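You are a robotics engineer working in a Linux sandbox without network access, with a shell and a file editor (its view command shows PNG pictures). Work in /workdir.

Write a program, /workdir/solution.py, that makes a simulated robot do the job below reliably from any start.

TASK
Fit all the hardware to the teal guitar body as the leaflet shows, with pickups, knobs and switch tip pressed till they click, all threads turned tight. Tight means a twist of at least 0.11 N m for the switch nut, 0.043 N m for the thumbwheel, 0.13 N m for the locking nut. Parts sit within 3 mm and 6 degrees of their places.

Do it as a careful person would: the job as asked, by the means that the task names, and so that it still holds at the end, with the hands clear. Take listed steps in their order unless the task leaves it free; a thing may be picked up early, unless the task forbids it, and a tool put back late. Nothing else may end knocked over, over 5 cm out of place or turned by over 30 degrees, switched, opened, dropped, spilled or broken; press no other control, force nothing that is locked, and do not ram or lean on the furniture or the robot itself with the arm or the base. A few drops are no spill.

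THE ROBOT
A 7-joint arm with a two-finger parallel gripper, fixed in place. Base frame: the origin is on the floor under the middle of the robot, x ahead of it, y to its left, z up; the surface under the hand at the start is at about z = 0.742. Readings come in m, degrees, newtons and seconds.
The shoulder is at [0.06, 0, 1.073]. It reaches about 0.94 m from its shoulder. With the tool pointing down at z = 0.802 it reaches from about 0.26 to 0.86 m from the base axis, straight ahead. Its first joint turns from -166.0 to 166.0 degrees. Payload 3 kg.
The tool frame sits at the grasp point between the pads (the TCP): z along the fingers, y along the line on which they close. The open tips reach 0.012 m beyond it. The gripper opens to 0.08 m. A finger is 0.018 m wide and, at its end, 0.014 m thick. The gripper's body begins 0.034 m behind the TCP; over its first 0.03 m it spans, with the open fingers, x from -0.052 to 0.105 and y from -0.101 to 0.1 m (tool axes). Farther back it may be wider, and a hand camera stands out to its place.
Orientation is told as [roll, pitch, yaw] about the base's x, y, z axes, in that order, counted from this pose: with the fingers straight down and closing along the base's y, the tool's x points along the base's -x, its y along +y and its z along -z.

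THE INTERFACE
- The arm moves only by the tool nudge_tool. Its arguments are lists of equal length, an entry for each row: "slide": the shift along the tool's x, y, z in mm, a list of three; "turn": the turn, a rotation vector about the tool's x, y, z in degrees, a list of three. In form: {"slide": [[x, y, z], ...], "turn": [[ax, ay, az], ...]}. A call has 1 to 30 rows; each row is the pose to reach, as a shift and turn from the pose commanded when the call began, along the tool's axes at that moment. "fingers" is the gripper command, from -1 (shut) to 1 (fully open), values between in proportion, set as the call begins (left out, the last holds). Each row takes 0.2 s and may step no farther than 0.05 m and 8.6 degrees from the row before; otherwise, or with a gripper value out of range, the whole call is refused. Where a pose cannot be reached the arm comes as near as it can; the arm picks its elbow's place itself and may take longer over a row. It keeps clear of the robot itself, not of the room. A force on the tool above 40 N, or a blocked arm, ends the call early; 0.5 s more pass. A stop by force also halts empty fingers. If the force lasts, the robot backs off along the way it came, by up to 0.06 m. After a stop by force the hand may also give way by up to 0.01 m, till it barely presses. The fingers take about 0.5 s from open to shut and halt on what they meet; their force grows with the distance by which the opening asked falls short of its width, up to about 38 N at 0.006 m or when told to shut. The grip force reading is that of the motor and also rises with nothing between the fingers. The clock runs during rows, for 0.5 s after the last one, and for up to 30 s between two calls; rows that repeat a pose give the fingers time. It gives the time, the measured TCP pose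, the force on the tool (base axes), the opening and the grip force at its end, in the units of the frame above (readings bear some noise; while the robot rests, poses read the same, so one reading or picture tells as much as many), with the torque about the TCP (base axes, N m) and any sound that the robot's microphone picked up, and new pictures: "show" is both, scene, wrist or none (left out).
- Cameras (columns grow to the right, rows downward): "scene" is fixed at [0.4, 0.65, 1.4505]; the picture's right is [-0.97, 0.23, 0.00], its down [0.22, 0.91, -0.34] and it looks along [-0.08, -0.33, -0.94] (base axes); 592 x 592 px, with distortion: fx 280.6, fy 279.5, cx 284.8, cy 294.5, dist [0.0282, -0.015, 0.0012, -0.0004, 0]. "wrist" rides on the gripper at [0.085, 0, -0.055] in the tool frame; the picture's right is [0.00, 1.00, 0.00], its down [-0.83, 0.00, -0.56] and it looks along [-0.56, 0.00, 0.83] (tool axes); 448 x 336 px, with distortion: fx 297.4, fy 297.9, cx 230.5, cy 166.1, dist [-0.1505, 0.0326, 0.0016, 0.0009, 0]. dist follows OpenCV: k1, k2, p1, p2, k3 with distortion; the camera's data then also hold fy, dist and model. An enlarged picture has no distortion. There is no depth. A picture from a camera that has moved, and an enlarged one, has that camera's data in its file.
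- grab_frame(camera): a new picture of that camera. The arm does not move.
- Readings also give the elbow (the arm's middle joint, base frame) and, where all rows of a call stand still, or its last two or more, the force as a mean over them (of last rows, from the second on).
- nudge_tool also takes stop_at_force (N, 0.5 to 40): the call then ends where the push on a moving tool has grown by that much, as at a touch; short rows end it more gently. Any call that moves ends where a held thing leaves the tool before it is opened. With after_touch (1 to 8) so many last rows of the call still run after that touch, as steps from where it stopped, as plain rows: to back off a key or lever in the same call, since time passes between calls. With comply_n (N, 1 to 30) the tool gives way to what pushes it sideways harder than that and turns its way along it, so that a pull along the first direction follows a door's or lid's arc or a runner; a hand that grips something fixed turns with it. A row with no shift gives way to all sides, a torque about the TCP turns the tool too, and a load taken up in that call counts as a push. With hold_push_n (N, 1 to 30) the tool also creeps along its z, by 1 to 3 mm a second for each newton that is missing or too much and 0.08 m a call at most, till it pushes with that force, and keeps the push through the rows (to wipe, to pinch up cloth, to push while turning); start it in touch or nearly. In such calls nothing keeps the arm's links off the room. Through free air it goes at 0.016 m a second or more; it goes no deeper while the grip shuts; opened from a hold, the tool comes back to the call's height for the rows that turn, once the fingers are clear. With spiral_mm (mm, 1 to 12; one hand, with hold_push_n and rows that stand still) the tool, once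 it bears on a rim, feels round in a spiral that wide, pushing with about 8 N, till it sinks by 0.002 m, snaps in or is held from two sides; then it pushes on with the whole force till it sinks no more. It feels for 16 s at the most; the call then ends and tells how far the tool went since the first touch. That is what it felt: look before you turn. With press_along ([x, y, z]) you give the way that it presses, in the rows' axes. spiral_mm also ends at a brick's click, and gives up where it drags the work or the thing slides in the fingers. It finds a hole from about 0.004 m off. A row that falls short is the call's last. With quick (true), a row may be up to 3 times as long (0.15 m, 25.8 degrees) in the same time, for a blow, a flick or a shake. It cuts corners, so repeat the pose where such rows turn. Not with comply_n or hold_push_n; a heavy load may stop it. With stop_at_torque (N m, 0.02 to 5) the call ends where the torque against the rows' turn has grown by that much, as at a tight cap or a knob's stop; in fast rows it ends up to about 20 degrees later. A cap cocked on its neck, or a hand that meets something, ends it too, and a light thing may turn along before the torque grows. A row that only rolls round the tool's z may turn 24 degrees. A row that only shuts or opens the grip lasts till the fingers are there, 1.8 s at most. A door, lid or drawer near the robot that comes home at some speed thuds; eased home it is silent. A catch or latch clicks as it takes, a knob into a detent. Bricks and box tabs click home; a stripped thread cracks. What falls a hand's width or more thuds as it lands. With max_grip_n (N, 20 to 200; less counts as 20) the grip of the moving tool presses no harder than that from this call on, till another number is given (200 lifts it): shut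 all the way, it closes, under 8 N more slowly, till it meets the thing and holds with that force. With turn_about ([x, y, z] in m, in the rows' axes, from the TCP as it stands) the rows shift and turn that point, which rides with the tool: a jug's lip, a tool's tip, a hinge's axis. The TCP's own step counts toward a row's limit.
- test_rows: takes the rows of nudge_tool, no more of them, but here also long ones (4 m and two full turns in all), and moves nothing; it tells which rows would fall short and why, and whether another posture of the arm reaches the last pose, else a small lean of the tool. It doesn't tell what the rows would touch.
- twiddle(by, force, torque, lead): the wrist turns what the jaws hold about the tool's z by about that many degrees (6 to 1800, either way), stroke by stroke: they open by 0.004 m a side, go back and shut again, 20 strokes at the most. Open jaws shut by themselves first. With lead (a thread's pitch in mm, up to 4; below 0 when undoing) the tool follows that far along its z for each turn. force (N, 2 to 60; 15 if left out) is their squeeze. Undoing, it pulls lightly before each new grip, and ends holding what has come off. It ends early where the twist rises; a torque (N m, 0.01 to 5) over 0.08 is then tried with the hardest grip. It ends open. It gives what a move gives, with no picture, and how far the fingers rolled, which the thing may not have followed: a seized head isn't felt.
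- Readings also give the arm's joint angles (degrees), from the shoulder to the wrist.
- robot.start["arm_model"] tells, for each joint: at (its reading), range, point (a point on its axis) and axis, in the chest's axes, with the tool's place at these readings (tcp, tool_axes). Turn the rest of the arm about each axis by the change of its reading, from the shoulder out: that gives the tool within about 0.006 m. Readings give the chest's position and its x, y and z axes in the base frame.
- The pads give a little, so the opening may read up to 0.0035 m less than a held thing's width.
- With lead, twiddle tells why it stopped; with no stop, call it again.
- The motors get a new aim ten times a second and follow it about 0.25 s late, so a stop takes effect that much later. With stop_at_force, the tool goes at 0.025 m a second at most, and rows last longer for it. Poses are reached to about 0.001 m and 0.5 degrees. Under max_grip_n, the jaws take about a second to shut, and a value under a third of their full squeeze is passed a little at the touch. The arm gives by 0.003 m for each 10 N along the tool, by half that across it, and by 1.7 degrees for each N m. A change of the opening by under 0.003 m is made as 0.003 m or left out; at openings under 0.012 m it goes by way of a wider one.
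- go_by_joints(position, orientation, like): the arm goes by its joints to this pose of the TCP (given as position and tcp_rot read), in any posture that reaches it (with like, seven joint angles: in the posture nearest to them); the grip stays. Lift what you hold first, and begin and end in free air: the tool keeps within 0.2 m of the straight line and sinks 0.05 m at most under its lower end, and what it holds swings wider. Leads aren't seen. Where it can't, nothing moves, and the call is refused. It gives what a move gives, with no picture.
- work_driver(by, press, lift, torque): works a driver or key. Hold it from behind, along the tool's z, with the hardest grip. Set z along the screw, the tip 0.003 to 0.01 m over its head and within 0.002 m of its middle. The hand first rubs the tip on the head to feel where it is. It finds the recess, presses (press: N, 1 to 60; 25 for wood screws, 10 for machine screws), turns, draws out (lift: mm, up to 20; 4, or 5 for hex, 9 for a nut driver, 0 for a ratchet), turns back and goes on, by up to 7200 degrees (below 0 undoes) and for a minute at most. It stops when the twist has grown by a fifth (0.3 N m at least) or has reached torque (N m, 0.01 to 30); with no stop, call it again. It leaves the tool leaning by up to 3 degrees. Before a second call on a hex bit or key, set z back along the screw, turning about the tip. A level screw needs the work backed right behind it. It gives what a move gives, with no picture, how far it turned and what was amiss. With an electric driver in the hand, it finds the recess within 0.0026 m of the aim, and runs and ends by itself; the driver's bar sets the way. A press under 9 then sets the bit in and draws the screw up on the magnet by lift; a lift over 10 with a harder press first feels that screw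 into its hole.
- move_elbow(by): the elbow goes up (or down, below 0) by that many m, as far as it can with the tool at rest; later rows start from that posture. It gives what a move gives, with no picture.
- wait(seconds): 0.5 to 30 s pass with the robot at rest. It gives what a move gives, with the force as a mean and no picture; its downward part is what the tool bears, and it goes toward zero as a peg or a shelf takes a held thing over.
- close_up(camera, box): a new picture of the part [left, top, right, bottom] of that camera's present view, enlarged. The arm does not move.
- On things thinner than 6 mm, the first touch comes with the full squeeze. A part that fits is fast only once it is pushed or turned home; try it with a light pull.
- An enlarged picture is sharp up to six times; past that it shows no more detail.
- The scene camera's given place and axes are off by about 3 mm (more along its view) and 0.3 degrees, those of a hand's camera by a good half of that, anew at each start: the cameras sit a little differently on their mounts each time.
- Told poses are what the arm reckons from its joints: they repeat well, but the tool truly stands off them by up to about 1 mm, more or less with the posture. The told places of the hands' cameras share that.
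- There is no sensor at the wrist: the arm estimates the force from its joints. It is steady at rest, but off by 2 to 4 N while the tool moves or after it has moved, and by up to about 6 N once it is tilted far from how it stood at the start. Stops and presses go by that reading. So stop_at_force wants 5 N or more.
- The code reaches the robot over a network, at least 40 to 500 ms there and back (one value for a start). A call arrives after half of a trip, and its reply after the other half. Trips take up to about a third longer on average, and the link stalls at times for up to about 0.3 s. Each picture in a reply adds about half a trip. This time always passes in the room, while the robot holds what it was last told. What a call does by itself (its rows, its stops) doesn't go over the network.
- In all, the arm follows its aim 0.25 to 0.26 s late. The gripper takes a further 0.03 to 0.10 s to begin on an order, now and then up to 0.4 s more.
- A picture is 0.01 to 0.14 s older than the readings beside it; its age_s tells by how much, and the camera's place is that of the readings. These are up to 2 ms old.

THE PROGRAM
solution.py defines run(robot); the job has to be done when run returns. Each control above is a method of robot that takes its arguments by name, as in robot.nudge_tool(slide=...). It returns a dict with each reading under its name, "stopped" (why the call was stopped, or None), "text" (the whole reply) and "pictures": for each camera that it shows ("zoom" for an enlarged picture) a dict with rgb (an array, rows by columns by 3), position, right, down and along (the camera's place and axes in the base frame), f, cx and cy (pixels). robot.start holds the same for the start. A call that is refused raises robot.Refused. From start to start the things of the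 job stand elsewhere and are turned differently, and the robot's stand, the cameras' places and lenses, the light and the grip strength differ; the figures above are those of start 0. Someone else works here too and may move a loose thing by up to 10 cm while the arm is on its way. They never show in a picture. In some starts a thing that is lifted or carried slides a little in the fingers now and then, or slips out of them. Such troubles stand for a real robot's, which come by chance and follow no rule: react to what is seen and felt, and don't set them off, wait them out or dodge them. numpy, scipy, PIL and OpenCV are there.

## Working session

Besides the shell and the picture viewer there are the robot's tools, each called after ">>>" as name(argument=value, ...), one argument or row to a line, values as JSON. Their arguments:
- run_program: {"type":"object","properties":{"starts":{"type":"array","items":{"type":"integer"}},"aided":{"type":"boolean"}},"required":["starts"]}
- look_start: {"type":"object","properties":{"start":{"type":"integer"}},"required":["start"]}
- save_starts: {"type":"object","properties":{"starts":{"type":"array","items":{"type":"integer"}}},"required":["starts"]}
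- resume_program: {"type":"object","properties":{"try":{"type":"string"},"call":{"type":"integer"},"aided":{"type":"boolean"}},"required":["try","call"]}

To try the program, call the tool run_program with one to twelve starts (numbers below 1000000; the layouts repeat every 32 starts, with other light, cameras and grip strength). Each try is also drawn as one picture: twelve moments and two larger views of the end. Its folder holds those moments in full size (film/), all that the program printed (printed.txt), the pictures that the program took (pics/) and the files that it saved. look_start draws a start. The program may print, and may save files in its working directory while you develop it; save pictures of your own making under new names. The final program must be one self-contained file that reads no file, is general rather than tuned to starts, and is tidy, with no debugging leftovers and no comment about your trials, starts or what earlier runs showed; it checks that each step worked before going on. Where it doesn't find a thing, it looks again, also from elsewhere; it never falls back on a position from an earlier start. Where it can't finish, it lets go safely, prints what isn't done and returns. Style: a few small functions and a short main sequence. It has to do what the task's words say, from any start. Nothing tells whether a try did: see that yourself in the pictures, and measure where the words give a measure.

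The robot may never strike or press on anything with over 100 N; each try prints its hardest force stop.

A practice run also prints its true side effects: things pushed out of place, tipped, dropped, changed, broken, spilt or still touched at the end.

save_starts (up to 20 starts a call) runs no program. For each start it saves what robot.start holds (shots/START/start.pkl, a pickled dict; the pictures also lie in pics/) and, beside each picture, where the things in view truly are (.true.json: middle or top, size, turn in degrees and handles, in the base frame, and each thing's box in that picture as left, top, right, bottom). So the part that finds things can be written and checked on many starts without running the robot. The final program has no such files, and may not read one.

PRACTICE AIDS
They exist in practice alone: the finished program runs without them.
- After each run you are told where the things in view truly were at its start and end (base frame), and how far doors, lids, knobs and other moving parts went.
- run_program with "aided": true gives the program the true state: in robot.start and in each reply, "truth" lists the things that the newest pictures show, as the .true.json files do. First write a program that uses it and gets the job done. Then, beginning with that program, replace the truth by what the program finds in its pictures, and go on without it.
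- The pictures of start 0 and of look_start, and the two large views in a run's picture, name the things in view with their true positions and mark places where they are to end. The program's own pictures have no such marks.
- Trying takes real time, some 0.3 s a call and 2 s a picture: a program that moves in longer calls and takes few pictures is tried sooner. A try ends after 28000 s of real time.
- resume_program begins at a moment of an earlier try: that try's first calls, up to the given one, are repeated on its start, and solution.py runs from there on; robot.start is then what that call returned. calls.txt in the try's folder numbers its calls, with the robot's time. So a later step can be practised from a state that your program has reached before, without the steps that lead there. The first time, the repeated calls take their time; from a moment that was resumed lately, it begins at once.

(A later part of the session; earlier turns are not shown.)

```bash
cd /workdir; cat src/h_look.py; cat dev/bs.py; cat dev/two.sh
```

```text
# ---------------------------------------------------------------- finding the body, the seats and the parts

def teal_patch(picture):
    """How well, and at what pose in the base frame, the body's outline covers teal in a plain picture."""
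    axis = np.arange(-1000, 1000, 5.0)
    rays = grid(axis, axis, [BODY_TOP - 6]).reshape(len(axis), -1, 3) - np.array(picture["position"]) * 1000
    rays = rays @ np.c_[picture["right"], picture["down"]] / np.maximum(rays @ picture["along"], 1)[..., None]
    bend = np.polyval([picture["dist"][1], picture["dist"][0], 1], np.minimum((rays ** 2).sum(-1, keepdims=True), 2.2))
    pixels = np.clip((picture["cx"], picture["cy"]) + picture["f"] * rays * bend, -9, 9999)
    inside = ((pixels > 0) & (pixels < picture["rgb"].shape[1::-1])).all(-1)
    hue, saturation, value = cv2.split(cv2.cvtColor(lookup(picture["rgb"], pixels), cv2.COLOR_RGB2HSV))
    teal = (inside & (hue > 50) & (hue < 93) & (saturation > 45) & (value > 50)).T.astype(np.float32)
    fits = []
    for yaw in range(0, 360, 3):
        corners = np.int32((OUTLINE @ turn(Z * yaw)[:2, :2].T / 5 + 50) * 16)
        body = cv2.fillPoly(np.zeros((101, 101), np.float32), [corners], 1, shift=4)
        rim = cv2.dilate(body, np.ones((9, 9))) - body
        _, score, _, spot = cv2.minMaxLoc(cv2.filter2D(teal, -1, body / body.sum() - 0.7 * rim / rim.sum()))
        fits.append((score, pose((*axis[list(spot)], BODY_TOP), turn(Z * yaw))))
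    return best(fits)


def sight_body(arm):
    """The body's rough pose from the scene camera, or else from the hand camera as the arm looks about."""
    start, fits = arm.tool, [teal_patch(arm.robot.start["pictures"]["scene"])]
    for sweep in (-25, 25, -50, 50):
        if best(fits)[0] > 0.45:
            break
        arm.move(pose(rotation=turn(Z * sweep)) @ start)
        fits += [teal_patch(arm.robot.grab_frame(camera=camera)["pictures"][camera]) for camera in ("scene", "wrist")]
    return best(fits)[1]


def calibrate(bench):
    """Find how the hand camera sits on its mount from a sight of the finger pads against the body."""
    arm, fits = bench.arm, []
    for yaw in (180, 90, 20):
        travel(bench, pose((50, 0, 85), upright(yaw) @ turn(Y * 44)), rest=2, opening=80)
        shape = pads(arm.width)
        views = [arm.shoot_hand(Y * side * (arm.width / 2 + 7) + grid(*[(-14, 14)] * 3)) for side in (-1, 1)]
        seen = slide(shape, pose(), views, (7, 7, 7), 1.0)
        fits.append(refine(shape, seen, views, (1, 0.8) + FINE, (3, 3, 3, 0.02, 0.02, 0.02), pose()))
        if fits[-1][0] > 0.55:
            break
    arm.mount = inverse(best(fits)[1]) @ LENS


def find_body(bench):
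    """Make the body's frame the working one, fixed by the two pickup cavities."""
    arm, outlines = bench.arm, Shape(2.0)
    for seat in CAVITIES:
        outlines.add(pose(seat.spot), *seat.shape.edges[::2].transpose(1, 0, 2))
    arm.rebase(sight_body(arm))
    calibrate(bench)
    for span in (60, 90, 120):
        views = sum(photograph(bench, [outlines.box(pose(), (span - 10, span - 10, 0))], 240 + span, 22, 2), [])
        guesses = [slide(outlines, pose(rotation=turn(Z * yaw)), views, (span, span, 0), 3.0) for yaw in range(-6, 7, 3)]
        support, body = best(refine(outlines, guess, views, (3, 2) + COARSE, FLAT) for guess in guesses)
        if support > 0.45:
            top = apply(body, grid(np.linspace(-110, 60, 18), (-55, 55), [0]))
            bench.cast = np.mean([view.colour(top) for view in views], axis=0) - TEAL
            return arm.rebase(pose(body[:3, 3], turn(Z * heading(body[:3, 0]))))
    raise Trouble("the guitar body was not found")


def find_leaflet(bench):
    """Measure where the leaflet stands, for the hand to keep clear of it."""
    nominal, views = bench.leaflet, []
    for x in (-70, 70, 0):
        travel(bench, pose((x, -90, 200), upright(90) @ turn(Y * -20)), rest=2)
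        views.append(bench.arm.shoot(LEAFLET.box(nominal, 40)))
        guesses = [slide(LEAFLET, nominal @ pose(rotation=turn(Z * yaw)), views, (45, 27, 0), 3.0) for yaw in (-3, 0, 3)]
        support, frame = best(refine(LEAFLET, guess, views, (4, 3, 2) + COARSE, FLAT) for guess in guesses)
        if support > 0.3 and len(views) > 1:
            return bench.place_leaflet(frame)


def measure_seat(bench, seat):
    """Where a post, stud, shaft or cavity stands, measured from close by while it is still bare."""
    nominal = pose(seat.spot)
    for count in (2, 3, 4):
        if seat in bench.seats:
            break
        views = close_views(bench, seat.shape, nominal, 7, count)
        guess = slide(seat.shape, nominal, views, (3.5, 3.5, 1.5), 0.7)
        support, frame = refine(seat.shape, guess, views, FINE, (3, 3, 1, 0.1, 0.1, 0.1 if seat.shape.round else 1))
        if support > 0.3:
            bench.seats[seat] = frame
    if seat not in bench.seats:
        raise Trouble("its place on the body was not found")
    return bench.seats[seat]


def measure_place(bench, step):
    """The pose on the body's top over which a step's part belongs."""
    frames = [measure_seat(bench, seat) for seat in step.seats]
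    along = frames[0][:3, 3] - frames[1][:3, 3] if len(frames) == 2 else frames[0][:3, 1]
    return pose(np.mean(frames, axis=0)[:3, 3], turn(Z * (heading(along) - 90)))


def map_boards(bench, views, centre):
    """Note where a board lies, if it reaches well into this patch."""
    for spot in BOARD_SPOTS:
        if np.abs(spot[:2] - centre).max() < 100:
            guesses = [slide(BOARD, pose(spot, turn(Z * yaw)), views, (60, 90, 0), 4.0) for yaw in range(-12, 13, 3)]
            support, frame = best(refine(BOARD, guess, views, (4, 3, 2) + COARSE, FLAT) for guess in guesses)
            if support > 0.38:
                frame[2, 3] = spot[2]
                bench.boards[spot] = apply(frame, grid(np.arange(-69, 70, 1.4), np.arange(-151, 152, 1.4), [0]))


def make_out(bench, volume):
    """The missing parts that a volume may hold; a place that one part explains is not tried for another."""
    missing, tries, found = bench.missing(), collections.Counter(), []
    for _, name, place in ranked((place[0][0], name, place)
                                 for name in missing for place in volume.places(KINDS[name], bench.cast, 40)):
        taken = any(part.score > 0.5 and part.covers(place[0][1][:3, 3], 3) for part in found + bench.fitted)
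        if not taken and tries[name] < missing[name] + 5:
            tries[name] += 1
            score, frame = volume.fit(KINDS[name], bench.cast, place)
            found.append(Part(name, frame, score))
    return [part for part in found if part.score > 0.15
            and -10 < part.lowest - bench.heights[map_cells(part.frame[:3, 3])] < 30]


def survey(bench, centre):
    """Photograph a patch of the bench and bring the parts and obstacles known in it up to date."""
    half, centre = 160, np.clip(centre, (-560, -150), (560, 200))
    if abs(centre[0]) < 270:
        centre[1] = min(centre[1], 90)
    floors = (TABLE, -23, -2) if abs(centre[0]) < 300 else (TABLE,)
    quarters = [grid((-15 * i, half * i), (-15 * j, half * j), (TABLE, floors[-1] + 25)) + (*centre, 0)
                for i in (-1, 1) for j in (-1, 1)]
    groups, found = photograph(bench, quarters, 385, 24, 4), []
    if len(groups) < 2:
        return
    map_boards(bench, sum(groups, []), centre)
    for floor in floors[::-1]:
        volume = Volume(groups, centre, half, floor)
        found += make_out(bench, volume)
    found += [part for part in bench.loose if np.abs(part.frame[:2, 3] - centre).max() > half - 60]
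    bench.loose = []
    for part in sorted(found, key=lambda part: -part.score):
        if len(bench.likely(part.name)) < 5 and not any(part.overlaps(other) for other in bench.loose + bench.fitted):
            bench.loose.append(part)
    bench.clutter = np.concatenate([points[(np.abs(points[:, :2] - centre).max(1) < half - 25) == fresh]
                                    for points, fresh in ((bench.clutter, False), (volume.ridges(), True))])


def fit_closely(bench, part, views):
    """The best fit of a part near its supposed pose; the worse it fits, the more poses are tried."""
    kind, shape = part.kind, part.shape

    def settle(guess):
        return refine(shape, slide(shape, guess, views, (4, 4, 3), 1.0), views, COARSE[2:], FREE, judge=evenly)

    def polish(fit):
        frame = refine(shape, fit[1], views, FINE, FREE)[1]
        support = refine(shape, frame, views, (0.3, 0.25, 0.25), FREE, judge=evenly)[0]
        return support * likeness(kind, [frame], views, bench.cast)[0] ** 0.3, frame

    fits = [polish(settle(part.frame))]
    if fits[0][0] < 0.6:
        floor = max(part.lowest - 11, TABLE)
        volume = Volume([[view] for view in views], part.frame[:2, 3], shape.size[1] / 2 + 25, floor)
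        fits += [polish(volume.fit(kind, bench.cast, place)) for place in volume.places(kind, bench.cast, 16)[:2]]
    if best(fits)[0] < 0.45:
        fits += map(polish, ranked(map(settle, attitudes(shape, best(fits)[1])))[:4])
    return best(fits)


def inspect(bench, part):
    """Measure a part from close by; tells whether it is there."""
    views = close_views(bench, part.shape, part.frame, 12, 2 if part.tilt < 15 and part.score > 0.4 else 3)
    if len(views) < 2:
        return False
    part.score, frame = fit_closely(bench, part, views)
    if part.score < 0.3 or apply(frame, part.shape.points)[:, 2].min() < TABLE - 4:
        return False
    part.frame = right_way_up(part.kind, frame, views)
    return True


def locate(bench, name):
    """A loose part of this name, measured from close by; the search widens until one is found."""
    patches, refuted = list(PATCHES[:4] * bool(bench.fitted) + PATCHES[4:]), []
    for _ in range(30):
        part = next((part for part in bench.likely(name)
                     if sum(apart(part.frame, frame) < 15 for frame in refuted) < 2), None)
        promising = part is not None and part.score > 0.4
        if bench.leads.get(name) and not promising:
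            survey(bench, bench.leads[name].pop())
        elif part:
            if inspect(bench, part):
                return part
            refuted += [part.frame] * (1 if promising else 2)
            bench.loose.remove(part)
            if promising:
                bench.lose(part, part.frame[:3, 3])
        elif patches:
            survey(bench, patches.pop(0))
        else:
            break
    raise Trouble("it was not found")
# survey benchmark: bs.py K N  (share K of N)
from data import *
import time,types,re
g=load(); globals().update(g)
def cases():
    return [(f.split('/')[3][:3],int(f.split('start')[1].split('/')[0])) for f in sorted(glob.glob('/workdir/runs/02[02]_start*/shots.pkl'))]
def case(run,s):
    fn=f'/tmp/sv_{run}_{s}.pkl'
    try: return pickle.load(open(fn,'rb'))
    except Exception: pass
    D=pickle.load(open(f'/workdir/runs/{run}_start{s}/shots.pkl','rb')); o=D['origin']; sh=[p for p in D['shots'] if p['tag'] and p['tag'][0][0]=='survey']; T={}
    for p in sh:
        for t in (p['truth']['things'] if isinstance(p['truth'],dict) else p['truth']):
            n=NAMES.get(t['name'],t['name'])
            if n in KINDS and 'centre' in t:
                c=apply(inverse(o),np.array(t['centre'])*1000)
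                if not any(k[0]==n and np.linalg.norm(v[0]-c)<5 for k,v in T.items()): T[n,len(T)]=(c,t.get('tilt'))
    out=dict(shots=[{k:p[k] for k in ('jpg','f','c','frame','clear','tag')} for p in sh],truth=[(k[0],*v) for k,v in T.items()],cast=D['looks'][0]['cast'],start=D['start'])
    pickle.dump(out,open(fn,'wb')); return out
def views(C):
    V=[]
    for p in C['shots']:
        v=View(dict(rgb=cv2.imdecode(p['jpg'],1)[...,::-1].copy(),f=p['f'],cx=p['c'][0],cy=p['c'][1]),p['frame']); v.clear=cv2.imdecode(p['clear'],0); v.tag=p['tag']; V.append(v)
    return surveys(V)
if __name__=='__main__':
  for run,s in cases()[int(sys.argv[1])::int(sys.argv[2])]:
    C=case(run,s); b=Bench(types.SimpleNamespace(start=C['start'])); b.cast=C['cast']; t=time.time(); g['map_boards']=lambda *a:None
    for n,c,G in views(C):
        g['photograph']=lambda *a,G=G:G; g['survey'](b,c)
    out=[]; used=[]
    for n,c,tilt in C['truth']:
        L=b.likely(n); k=next((k for k,p in enumerate(L) if np.linalg.norm(p.frame[:3,3]-c)<7),None)
        if k is None: out.append(f'MISS {n}{c.round().astype(int)}t{tilt}'); continue
        p=L[k]; used.append(p); dt=abs(min(p.tilt,180-p.tilt)-min(tilt,180-tilt))
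        if k>=b.missing()[n] or p.score<.36 or dt>25: out.append(f'{n} #{k} {p.score:.2f} t{p.tilt:.0f}/{tilt}')
    ph=sorted((p for p in b.loose if p not in used and not ('knob' in p.name and p.score>.4)),key=lambda p:-p.score)[:2]
    print(run,s,f'{time.time()-t:.0f}s n{len(C["truth"])}',*out,'| ph',*[f'{p.name} {p.score:.2f}' for p in ph],sep='; ',flush=True)
export OMP_NUM_THREADS=1 OPENBLAS_NUM_THREADS=1
python3 $1 0 2 $2 > /tmp/o1 2>&1 & python3 $1 1 2 $2 > /tmp/o2 2>&1; wait; cat /tmp/o1 /tmp/o2
```

```bash
cd /workdir; cat src/c_job.py src/g_bench.py
```

```text
# ---------------------------------------------------------------- the job

# colour: warmth, greenness and brightness; lift: the TCP's height over the part's middle in a plain grasp;
# bore: the hole that tells the lower end from the upper one
Kind = collections.namedtuple("Kind", "shape colour lift bore", defaults=[0])
BRASS, AMBER, BLACK = (0.70, 0.19, 5.3), (0.92, 0.17, 5.0), (0.02, 0, 4.35)
CHROME, CREAM, TEAL = (0.06, 0, 5.1), (0.21, 0.06, 5.48), (-0.23, 0.2, 5.25)
KINDS = {
    "thumbwheel": Kind(cylinder(19, 6, 4.5, 4.5), BRASS, 9),
    "spacer": Kind(cylinder(15, 10, 7.9, 7.9), BLACK, 9),
    "tailpiece": Kind(tailpiece(), CHROME, 7),
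    "locking nut": Kind(cylinder(18, 14), CHROME, 13, 6.5),
    "bridge": Kind(bridge(), (0.18, 0.02, 5.0), 8),
    "bridge pickup": Kind(pickup(35, 85, 10.45), BLACK, 17),
    "neck pickup": Kind(pickup(30, 68, 9.85), CHROME, 17),
    "large ring": Kind(ring(49, 101, 36.1, 86.1), CREAM, 10),
    "small ring": Kind(ring(44, 84, 31.1, 69.1), CREAM, 10),
    "washer": Kind(Shape(0.9).block(rod(33, -0.8, 0.8, 0.5)).mark(6.2, Z * 0.8), CREAM, 9),
    "switch nut": Kind(cylinder(19, 7, 12.7, 12.7), CHROME, 9.5),
    "switch tip": Kind(cylinder(10.4, 17), AMBER, 11, 4.4),
    "volume knob": Kind(cylinder(25, 14.5, 14.9), AMBER, 10, 6.5),
    "tone knob": Kind(cylinder(25, 14.5, 14.9), BLACK, 10, 6.5)}

Seat = collections.namedtuple("Seat", "shape spot")
POSTS = [Seat(peg(rod(3.88, 2, 18.6, 1), rod(9.05, 0, 2)), (66, y, 0)) for y in (37, -37)]
STUDS = [Seat(peg(rod(5.96, 18.2, 28.2, 1), rod(7, 0, 18.2)), (115, y, 0)) for y in (41, -41)]
CAVITIES = [Seat(cavity(36, 86), (15.3, 0, 0)), Seat(cavity(31, 69), (-74.7, 0, 0))]
SWITCH = Seat(peg(rod(3.82, 16, 24.3, 1), rod(6, 7.9, 16), rod(10, 6.6, 7.9), rod(11.5, 0, 6.6)), (-128.8, -88, 0))
LEVER = Seat(peg(rod(3.82, 16, 24.3, 1), rod(6, 9.5, 16)), SWITCH.spot)
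POTS = [Seat(peg(rod(5.95, 2.6, 13.8, 1)), (x, y, 0))
        for x, y in ((11.1, 87.7), (57, 109.7), (108.9, 112.7), (154.8, 85.8))]

# heights of the part's middle: as it passes the top of its seat, where it has come down, and when it is home
Step = collections.namedtuple("Step", "name seats action over touch home")
STEPS = [
    *(Step("thumbwheel", [post], "screw", 21.6, 9.5, 5.0) for post in POSTS),
    *(Step("spacer", [stud], "lay", 33.2, 5.0, 5.0) for stud in STUDS),
    Step("tailpiece", STUDS, "lay", 35.7, 17.4, 17.4),
    *(Step("locking nut", [stud], "screw", 35.2, 31.4, 25.2) for stud in STUDS),
    Step("bridge", POSTS, "lay", 25.1, 14.5, 14.5),
    Step("bridge pickup", CAVITIES[:1], "press", 13.0, -1.3, -2.8),
    Step("neck pickup", CAVITIES[1:], "press", 13.0, -1.3, -2.8),
    Step("large ring", CAVITIES[:1], "lay", 13.0, 4.9, 2.5),
    Step("small ring", CAVITIES[1:], "lay", 13.0, 4.9, 2.5),
    Step("washer", [SWITCH], "lay", 25.1, 5.6, 0.8),
    Step("switch nut", [SWITCH], "screw", 27.8, 11.6, 5.1),
    Step("switch tip", [LEVER], "press", 32.8, 27.3, 24.8),
    *(Step("volume knob", [pot], "press", 21.0, 12.3, 10.8) for pot in POTS[::2]),
    *(Step("tone knob", [pot], "press", 21.0, 12.3, 10.8) for pot in POTS[1::2])]

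BODY_TOP, TABLE, CAVITY_FLOOR = 783.5, -43.5, -15.5
OUTLINE = np.array([
    (183, 102), (166, 123), (150, 135), (125, 144), (104, 147), (62, 140), (0, 109), (-29, 100), (-50, 102),
    (-103, 121), (-124, 122), (-142, 117), (-156, 107), (-159, 96), (-154, 87), (-132, 69), (-130, 55), (-139, 43),
    (-165, 27), (-169, -30), (-155, -44), (-152, -54), (-162, -67), (-191, -84), (-192, -99), (-174, -117),
    (-149, -124), (-125, -124), (-62, -102), (-33, -100), (-9, -108), (31, -135), (59, -144), (103, -145),
    (143, -133), (162, -117), (176, -96), (195, -28), (199, 7), (197, 53)], float)
# what the hand keeps out of, as x range, y range and height: the valves, their rack, the tray's rim, the mat, the wall
KEEP_OUT = [((-620, -478), (68, 112), 66), ((-620, -438), (41, 110), -19), ((-427, -419), (-143, -17), -12),
            ((-206, 206), (-153, 153), -41), ((-720, 720), (330, 380), 600)]
# the outline of the two leaflets, and roughly where they stand
LEAFLET, LEAFLET_SPOTS = leaflet(), [(10, 169, -38.5), (-652, 169, -38.5)]
# the outline of the two boards that the parts are laid out on, and roughly where they lie
BOARD, BOARD_SPOTS = Shape(3.0).mark(1, (0, 0, 0), core=(69, 151)), [(290, 0, -36.5), (-290, 0, -36.5)]
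# the stretches of the bench that are searched, and a free place on the body to set a part down
PATCHES = [(320, -55), (320, 165), (-320, 165), (-320, -55), (0, -55), (0, 60), (-540, -55), (540, -55), (540, 165)]
REST = np.array([72.0, -100.0, 0.0])


# ---------------------------------------------------------------- the bench and moving about over it

MAP_CORNER, MAP_CELL, MAP_SIZE = np.array([-720.0, -380.0]), 2.0, (720, 380)
CAUTION = (20, 3, 0.4)  # the cost of each millimetre that the hand dips into a thing, and into two margins round it


class Part:
    """A piece of hardware, where it was last seen, and the grasps that have failed on it."""

    def __init__(self, name, frame, score):
        self.name, self.kind, self.shape = name, KINDS[name], KINDS[name].shape
        self.frame, self.score, self.failed, self.cocked = frame, score, [], False

    def covers(self, points, margin):
        return self.shape.distance(apply(inverse(self.frame), points)) < margin

    def overlaps(self, other):
        gap = np.linalg.norm(self.frame[:2, 3] - other.frame[:2, 3])
        return gap < 7 or gap < 110 and any(
            a.covers(apply(b.frame, b.shape.inner * 0.8), 0.5).any() for a, b in ((self, other), (other, self)))

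    @property
    def lowest(self):
        return apply(self.frame, self.shape.points)[:, 2].min()

    @property
    def tilt(self):
        return angle(self.frame[:3, 2], Z)


def map_cells(points):
    cells = np.round((points[..., :2] - MAP_CORNER) / MAP_CELL).astype(int)
    return tuple(np.moveaxis(np.clip(cells, 0, np.subtract(MAP_SIZE, 1)), -1, 0))


def sheet(frame, columns, rows):
    """Points all over a leaflet that stands at this pose, with a small margin."""
    across, up = grid(np.linspace(-213, 213, columns), np.linspace(0, 1.02, rows)).T
    return apply(frame, np.c_[across, 114 * up - 4, 283 * up])


def bare_heights(leaflets):
    """The heights of the bench with the bare body and the furniture on it."""
    heights = np.full(MAP_SIZE, TABLE, np.float32)
    for xs, ys, top in KEEP_OUT:
        (left, right), (front, back) = map_cells(np.c_[xs, ys])
        area = heights[left:right + 1, front:back + 1]
        np.maximum(area, top, out=area)
    cv2.fillPoly(heights, [np.int32(np.c_[map_cells(OUTLINE)[::-1]])], 0)
    for seat in CAVITIES:
        (left, right), (front, back) = map_cells(seat.shape.box(pose(seat.spot), 0)[[0, -1]])
        heights[left + 1:right, front + 1:back] = CAVITY_FLOOR
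    pegs = [seat.shape.points + seat.spot for seat in POSTS + STUDS + POTS + [SWITCH]]
    for points in pegs + [sheet(frame, 320, 90) for frame in leaflets]:
        np.maximum.at(heights, map_cells(points), points[:, 2])
    return heights


class Relief:
    """A height map of things that the hand must not touch."""

    def __init__(self, heights, clouds):
        heights = heights.copy()
        for points in clouds:
            np.maximum.at(heights, map_cells(points), points[:, 2])
        self.maps = [cv2.dilate(heights, cv2.getStructuringElement(cv2.MORPH_ELLIPSE, (k, k))) for k in (1, 3, 9)]

    def depths(self, points):
        """How deep the points dip into the map as it is, a little widened, and widened further."""
        cells = map_cells(points)
        return np.maximum([(heights[cells] - points[..., 2]).max() for heights in self.maps], 0)

    def risk(self, points):
        return self.depths(points) @ CAUTION


class Bench:
    """What is known of the work: the parts, the measured seats and the things in the way."""

    def __init__(self, robot):
        self.arm, self.clutter = Arm(robot), np.zeros((0, 3))
        self.loose, self.fitted, self.seats, self.leads, self.boards = [], [], {}, {}, {}
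        self.cast, self.load = np.zeros(3), None
        self.place_leaflet(pose(LEAFLET_SPOTS[0]))

    def place_leaflet(self, frame):
        leaflets = frame, pose(LEAFLET_SPOTS[1])
        self.leaflet, self.heights, self.screens = frame, bare_heights(leaflets), [sheet(f, 9, 7) for f in leaflets]

    def behind_leaflet(self, points):
        """Which points lie in the empty nooks behind the leaflet's two sides."""
        x, y, z = apply(inverse(self.leaflet), points).T
        return (np.abs(np.abs(x) - 193) < 33) & (z > 8) & (y > z * 114 / 283 + 11) & (y < 124)

    def missing(self):
        """How many parts of each kind are still to be fitted."""
        return collections.Counter(step.name for step in STEPS) - collections.Counter(p.name for p in self.fitted)

    def likely(self, name):
        """The loose parts of this name, the surest first."""
        return sorted((part for part in self.loose if part.name == name), key=lambda part: -part.score)

    def relief(self, without=None, floor=TABLE):
        loose = [part for name, count in self.missing().items() for part in self.likely(name)[:count]]
        parts = [part for part in loose + self.fitted if part is not without and part.score > 0.3]
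        clouds = [apply(part.frame, part.shape.points) for part in parts] + list(self.boards.values())
        return Relief(np.maximum(self.heights, floor), clouds)

    def unknowns(self, without):
        """The relief of whatever else shows edges in the pictures: pegs, rails, parts not made out."""
        return Relief(np.full(MAP_SIZE, TABLE), [self.clutter[~without.covers(self.clutter, 4)]])

    def lose(self, part, place):
        """Forget a part that is not where it was taken to be, and keep the place as a lead."""
        self.loose = [other for other in self.loose if other is not part]
        self.leads.setdefault(part.name, []).append(place[:2])


def route(bench, goal, opening):
    """The simplest way to a pose that keeps the hand and its load clear, and whether it is tight all the same."""
    arm, relief = bench.arm, bench.relief(floor=-20)
    hand = np.r_[PALM, finger_points(0, arm.width), finger_points(opening, opening)]
    if bench.load:
        hand = np.r_[hand, apply(bench.load.frame, bench.load.shape.points[::7])]

    def raised(tool, level, front):
        return pose((tool[0, 3], min(tool[1, 3], front), max(tool[2, 3], level)), tool[:3, :3])

    options = []
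    for level, front in [(None, None)] + [(z, y) for z in (20, 55, 85, 130) for y in (np.inf, 90, 0)]:
        way = [goal] if level is None else [raised(arm.tool, level, np.inf), raised(arm.tool, level, front),
                                            raised(goal, level, front), raised(goal, level, np.inf), goal]
        poses = arm.path(way, 14)
        depths = np.array([relief.depths(apply(tool, hand) - Z * 8) for tool in poses])
        strain = sum(np.clip(arm.overreach(tool), 0, 20) for tool in poses)
        cost = np.minimum(depths, 20).sum(0) @ CAUTION + 2 * strain + len(options)
        options.append((cost, way, (depths > (12, 60, 60)).any()))
        if options[-1][0] < len(options):
            break
    return min(options, key=lambda option: option[0])[1:]


def travel(bench, goal, **options):
    """Go to a pose, slowly where the way is tight, and by way of the perch if it fails; tells whether it got there."""
    arm = bench.arm
    if arm.wound_up and not bench.load:
        unwind(bench)
    for attempt in range(2):
        way, tight = route(bench, goal, options.get("opening", arm.width))
        guard = dict(stop_at_force=12) if tight or attempt else {}
        if arm.move(*way, **options, **guard):
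            return True
        if not attempt and (not bench.load or holding(bench)):
            unwind(bench)
        else:
            return False


def unwind(bench):
    """Take the hand to the perch and bring the arm's joints back to the middle of their ranges."""
    arm = bench.arm
    way, tight = route(bench, arm.perch(), arm.width)
    if not arm.move(*way, **(dict(stop_at_force=12) if tight else {})) and arm.tool[1, 3] < 130:
        arm.rise(max(110 - arm.tool[2, 3], 0), stop_at_force=12)
    if arm.tool[2, 3] > 70 and arm.tool[1, 3] < 130:
        arm.unwind()


def outlooks(bench, target, distance, slant):
    """For each side from which the camera can look at a target: its bearing, the tool's pose and the awkwardness."""
    relief, hand, gaze = bench.relief(), np.r_[PALM, finger_points(80, 80)], turn(-Y * 28) @ Z
    ways = [(roll, slant, distance) for roll in (0, 40, -40, 80, -80)]
    ways += [(roll, slant + 15, distance) for roll in (0, 60, -60)] + [(roll, slant, distance) for roll in (110, -110)]
    ways += [(roll, lean, away + further) for further in (70, 140) for roll, lean, away in ways if away < 300]
    for side in range(0, 360, 15):
        for roll, lean, away in ways:
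            back, rotation = turn(Z * side) @ turn(Y * lean) @ Z, upright(side + 180 + roll)
            rotation = turn(swing(rotation @ gaze, -back)) @ rotation
            tool = pose(target + back * away - rotation @ LENS[:3, 3], rotation)
            sight = target + np.outer(np.linspace(35, away, 30), back) - Z * 8
            if bench.arm.overreach(tool) < 0 and not relief.depths(np.r_[apply(tool, hand) - Z * 15, sight])[2]:
                yield side, tool, abs(roll) / 5 + lean - slant + abs(wrapped(side + 90)) / 15 + (away - distance) / 3
                break


def viewpoints(bench, target, distance, slant, count):
    """Tool poses from which the camera looks at a target from well-spread sides."""
    arm, options = bench.arm, list(outlooks(bench, target, distance, slant))
    chosen = []

    def merit(option):
        return min([abs(wrapped(option[0] - side)) for side, _, _ in chosen] + [90]) - option[2]

    for _ in range(min(count, len(options))):
        chosen.append(max(options, key=merit))
    for _ in range(len(chosen)):
        chosen.pop(0)
        chosen.append(max(options, key=merit))
    tools = sorted((tool for _, tool, _ in chosen), key=lambda tool: arm.posture(tool)[6])
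    yaw = arm.posture(arm.tool, arm.wrist)[6]
    return min(tools, tools[::-1], key=lambda order: sum(abs(arm.posture(tool)[6] - yaw) for tool in order[:1]))


def photograph(bench, boxes, distance, slant, count):
    """Pictures of these clouds of points from several sides, a list for each side."""
    groups = []
    for tool in viewpoints(bench, np.concatenate(boxes).mean(0), distance, slant, count):
        travel(bench, tool, rest=2, opening=80)
        groups.append([bench.arm.shoot(box, bench.screens) for box in boxes])
    return groups


def close_views(bench, shape, frame, margin, count=2):
    return sum(photograph(bench, [shape.box(frame, margin)], 150 + shape.size[1] / 4, 33, count), [])
```

```bash
cd /workdir; cat src/d_fit.py; cat dev/t39.py
```

```text
# ---------------------------------------------------------------- fitting shapes to pictures

COARSE = (1.5, 1.2, 1, 0.8, 0.6, 0.5)
FINE = (0.7, 0.5, 0.4, 0.3, 0.25, 0.2, 0.15, 0.12)
# how far a fit may leave its guess, as three shifts and three turns
FLAT, FREE = (20, 20, 1, 0.02, 0.02, 9), (3, 3, 3, 10, 10, 10)


def lookup(image, pixels):
    """Bilinear samples of an image at an array of pixel positions."""
    flat = pixels.reshape(-1, 2).astype(np.float32)
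    padded = np.resize(flat, (len(flat) // 1024 + 1, 1024, 2))
    values = cv2.remap(image, padded, None, cv2.INTER_LINEAR, borderMode=cv2.BORDER_REPLICATE)
    return values.reshape((-1,) + image.shape[2:])[:len(flat)].reshape(pixels.shape[:-1] + image.shape[2:])


class View:
    """An undistorted picture and its camera's pose. Each screen is a cloud of points that blocks the sight."""

    def __init__(self, picture, frame, screens=()):
        self.rgb, self.frame, self.eye = picture["rgb"], frame, frame[:3, 3]
        self.f, self.centre = picture["f"], np.array([picture["cx"], picture["cy"]])
        self.clear = np.pad(np.ones(np.subtract(self.rgb.shape[:2], 8), np.uint8), 4)
        for pixels, depth in map(self.project, screens):
            if (depth > 20).any():
                cv2.fillConvexPoly(self.clear, cv2.convexHull(np.int32(pixels[depth > 20])), 0)

    def project(self, points):
        local = (points - self.eye) @ self.frame[:3, :3]
        depth = np.maximum(local[..., 2], 1.0)
        return self.centre + self.f * local[..., :2] / depth[..., None], depth

    def sees(self, points):
        return lookup(self.clear, self.project(points)[0]) > 0

    def colour(self, points):
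        """The median warmth, greenness and brightness at these points."""
        logs = np.log(lookup(self.rgb, self.project(points)[0]) + 25.0)
        return np.median(logs @ [(1, -0.5, 0), (0, 1, 1), (-1, -0.5, 0)], axis=-2)


def slopes(view, blur):
    """Gradients of the log colours, scaled so that a step reads as its height."""
    smooth = cv2.GaussianBlur(np.log(view.rgb.astype(np.float32) + 25), (0, 0), blur) * (blur * 2.5 / 8)
    return cv2.Sobel(smooth, -1, 1, 0), cv2.Sobel(smooth, -1, 0, 1)


def visible(shape, frame, view):
    eye = apply(inverse(frame), view.eye)
    edges = shape.edges[shape.facing(eye[None])[0]]
    if len(shape.blocks) > 1 or not shape.round:
        edges = edges[~shape.hides(edges[:, 0], eye)]
    return edges[view.sees(apply(frame, edges[:, 0]))]


def match(edges, frame, view, reach):
    """For each edge point: its place, the way across it, how far off the picture's edge is, and how clear."""
    points = apply(frame, edges[:, 0])
    across = unit(np.cross(points - view.eye, edges[:, 1] @ frame[:3, :3].T))
    pixels = view.project(points)[0]
    normal = view.project(points + across)[0] - pixels
    scale, normal = np.linalg.norm(normal, axis=1) + 1e-6, unit(normal)[:, None]
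    spread = np.clip(reach * scale.mean(), 0.8, 20)
    steps = np.arange(-int(2.5 * spread) - 2, int(2.5 * spread) + 3)
    gx, gy = (lookup(g, pixels[:, None] + normal * steps[:, None]) for g in slopes(view, 1.0 if spread < 6 else 2.0))
    with_edge = np.linalg.norm(gx * normal[..., :1] + gy * normal[..., 1:], axis=-1)
    against = np.linalg.norm(gx * normal[..., 1:] - gy * normal[..., :1], axis=-1)[:, 1:-1]
    left, middle, right = with_edge[:, :-2], with_edge[:, 1:-1], with_edge[:, 2:]
    peak = (middle > left) & (middle >= right)
    offsets = steps[1:-1] + 0.5 * peak * (left - right) / np.minimum(left - 2 * middle + right, -1e-9)
    strength = np.maximum(middle - 1.5 * against - 0.03, 0)
    weights = peak * strength / (strength + 0.1) * np.exp(-offsets ** 2 / 2 / spread ** 2)
    best = np.arange(len(points)), weights.argmax(1)
    return points, across, offsets[best] / scale, weights[best]


def plainly(weights, _):
    return weights.mean()


def evenly(weights, directions):
    """A mean of the weights that is low unless the edges of each direction are borne out."""
    ways = np.abs(directions).argmax(1)
    counts = np.bincount(ways)
    means = np.bincount(ways, weights) / np.maximum(counts, 1)
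    return np.exp(np.average(np.log(means + 0.01), weights=counts ** 0.3 * (counts > 8) + 1e-6))


def refine(shape, frame, views, reaches, give, prior=None, judge=plainly):
    """Fit a pose to the pictures' edges; give is how far it may leave the prior (three shifts, three turns).

    Returns the share of the shape's edges that the pictures bear out, and the pose."""
    prior = frame if prior is None else prior
    stiffness = np.r_[1 / np.square(give), np.full(3 * len(views), 1 / 0.25 ** 2)]
    drifts, support = np.zeros((len(views), 3)), []
    for stage, reach in enumerate(reaches):
        if stage % 3 == 0:
            shown = [visible(shape, frame, view) for view in views]
        state = np.r_[frame[:3, 3] - prior[:3, 3], turn_vector(frame[:3, :3] @ prior[:3, :3].T), drifts.ravel()]
        matrix, pull, support = np.diag(stiffness), -stiffness * state, []
        for k, (view, edges) in enumerate(zip(views, shown)):
            if len(edges) < 8:
                continue
            points, across, offsets, weights = match(edges, shifted(frame, drifts[k]), view, reach)
            rows = np.zeros((len(points), len(state)))
            rows[:, :3] = rows[:, 6 + 3 * k:9 + 3 * k] = across
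            rows[:, 3:6] = np.radians(np.cross(points - frame[:3, 3], across))
            weighted = rows.T * weights * min(1, 60 / len(points)) / (0.5 * reach) ** 2
            matrix, pull = matrix + weighted @ rows, pull + weighted @ offsets
            support.append((weights, edges[:, 1]))
        step = np.linalg.solve(matrix, pull)
        frame = pose(frame[:3, 3] + step[:3], turn(step[3:6]) @ frame[:3, :3])
        drifts += step[6:].reshape(-1, 3)
    return (float(judge(*map(np.concatenate, zip(*support)))) if support else 0.0), frame


def slide(shape, frame, views, spans, step):
    """The shift within these spans that lays the shape on the most edges."""
    shifts = grid(*(np.arange(-int(s / step), int(s / step) + 1) * step for s in spans))
    total = -1e-6 * np.linalg.norm(shifts, axis=1)
    for view in views:
        edges = visible(shape, frame, view)
        edges = edges[::len(edges) // 100 + 1]
        if len(edges) < 8:
            continue
        points = apply(frame, edges[:, 0])
        pixels, depth = view.project(points)
        along = unit(view.project(points + edges[:, 1] @ frame[:3, :3].T)[0] - pixels)
        spots = view.project(points + shifts[:, None])[0]
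        gx, gy = (lookup(g, spots) for g in slopes(view, round(max(1.0, 0.55 * step * view.f / depth.mean()), 1)))
        strength = np.linalg.norm(gx * along[:, 1:] - gy * along[:, :1], axis=-1)
        strength = np.maximum(strength - np.linalg.norm(gx * along[:, :1] + gy * along[:, 1:], axis=-1), 0)
        total += (strength / (strength + 0.15)).mean(1)
    return shifted(frame, shifts[total.argmax()])


def best(fits):
    return max(fits, key=lambda fit: fit[0])


def ranked(fits):
    return sorted(fits, key=lambda fit: -fit[0])


def likeness(kind, frames, views, cast):
    """For each pose: how well the colour just inside the outline suits the kind of part, from 0 to 1."""
    points = np.array([apply(frame, kind.shape.inner) for frame in frames])
    shown = np.array([view.sees(points).mean(1) > 0.8 for view in views])
    misfit = np.sum(((np.array([view.colour(points) for view in views]) - cast - kind.colour) / (0.3, 0.13, 0.75)) ** 2, -1)
    return (shown / (1 + misfit ** 2)).sum(0) / np.maximum(shown.sum(0), 1)


def attitudes(shape, frame):
    """A pose turned about its middle in all the ways that the part may lie."""
    if not shape.round:
        return [frame @ pose(rotation=turn(Y * roll)) for roll in range(0, 360, 12)]
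    return [pose(frame[:3, 3], turn(Z * yaw) @ turn(Y * tilt))
            for tilt in (0, 30, 60, 90) for yaw in range(0, 360, 360 // (1 + tilt // 5))]


def right_way_up(kind, frame, views):
    """The pose, turned over if the pictures show the part's underside at what was taken for its top."""
    sign, middle = telltale(kind.shape, kind.bore), sum(kind.shape.blocks[0][3:]) / 2

    def evidence(way):
        if not len(sign.edges):
            return way[2, 2]
        facing = [view for view in views if angle(view.eye - way[:3, 3], way[:3, 2] * (-1 if kind.bore else 1)) < 77]
        support = refine(sign, way, facing, (0.4, 0.3, 0.25), (0.3, 0.3, 0.3, 0.1, 0.1, 0.1))[0]
        return support - (0.3 if kind.bore else 0.12) if facing else 0

    return max(frame, frame @ pose(2 * Z * middle, DOWN), key=evidence)
from bs import *
rows=[]
def crop(v,p,r):
    px,d=v.project(np.array([p],float)); h=max(8,int(r*v.f/d[0])); I=cv2.getRectSubPix(v.rgb[...,::-1].copy(),(2*h,2*h),tuple(map(float,px[0]))); return cv2.resize(I,(200,200),interpolation=cv2.INTER_CUBIC)[::-1,::-1]
def go(run,s,name,p,k):
    C=case(run,s); n,c,G=views(C)[k]; kind=KINDS[name]; cast=C['cast']; vol=Volume(G,c,160,TABLE); print('--',s,name)
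    for i,pl in enumerate(vol.places(kind,cast,40)[:25]):
        hit=np.linalg.norm(pl[0][1][:2,3]-p[:2])<12
        if hit or i<9: sc,f=vol.fit(kind,cast,pl); print('*' if hit else ' ',i,round(pl[0][0],2),pl[0][1][:3,3].round(),round(sc,2),f[:3,3].round(),round(angle(f[:3,2],Z)),round(Part(name,f,1).lowest),[(round(a,2),round(angle(b[:3,2],Z)),round(refine(kind.shape,b,vol.showing(kind.shape,b),COARSE,FREE,judge=evenly)[0],2)) for a,b in pl] if hit else '')
    I=[crop(v,p,kind.shape.size[1]*.7+8) for v in vol.showing(kind.shape,pose(p))]; rows.append(np.hstack(I+[np.zeros((200,200,3),np.uint8)]*(4-len(I))))
go('022',24,'locking nut',np.array((378,14,-34.)),0); go('022',54,'bridge',np.array((283,220,-37.)),1); go('022',94,'bridge',np.array((379,155,-36.)),1); go('022',54,'switch tip',[t[1] for t in case('022',54)['truth'] if t[0]=='switch tip'][0],2)
cv2.imwrite('/workdir/v/a.png',np.vstack([np.hstack(rows[:2]),np.hstack(rows[2:])]))
```

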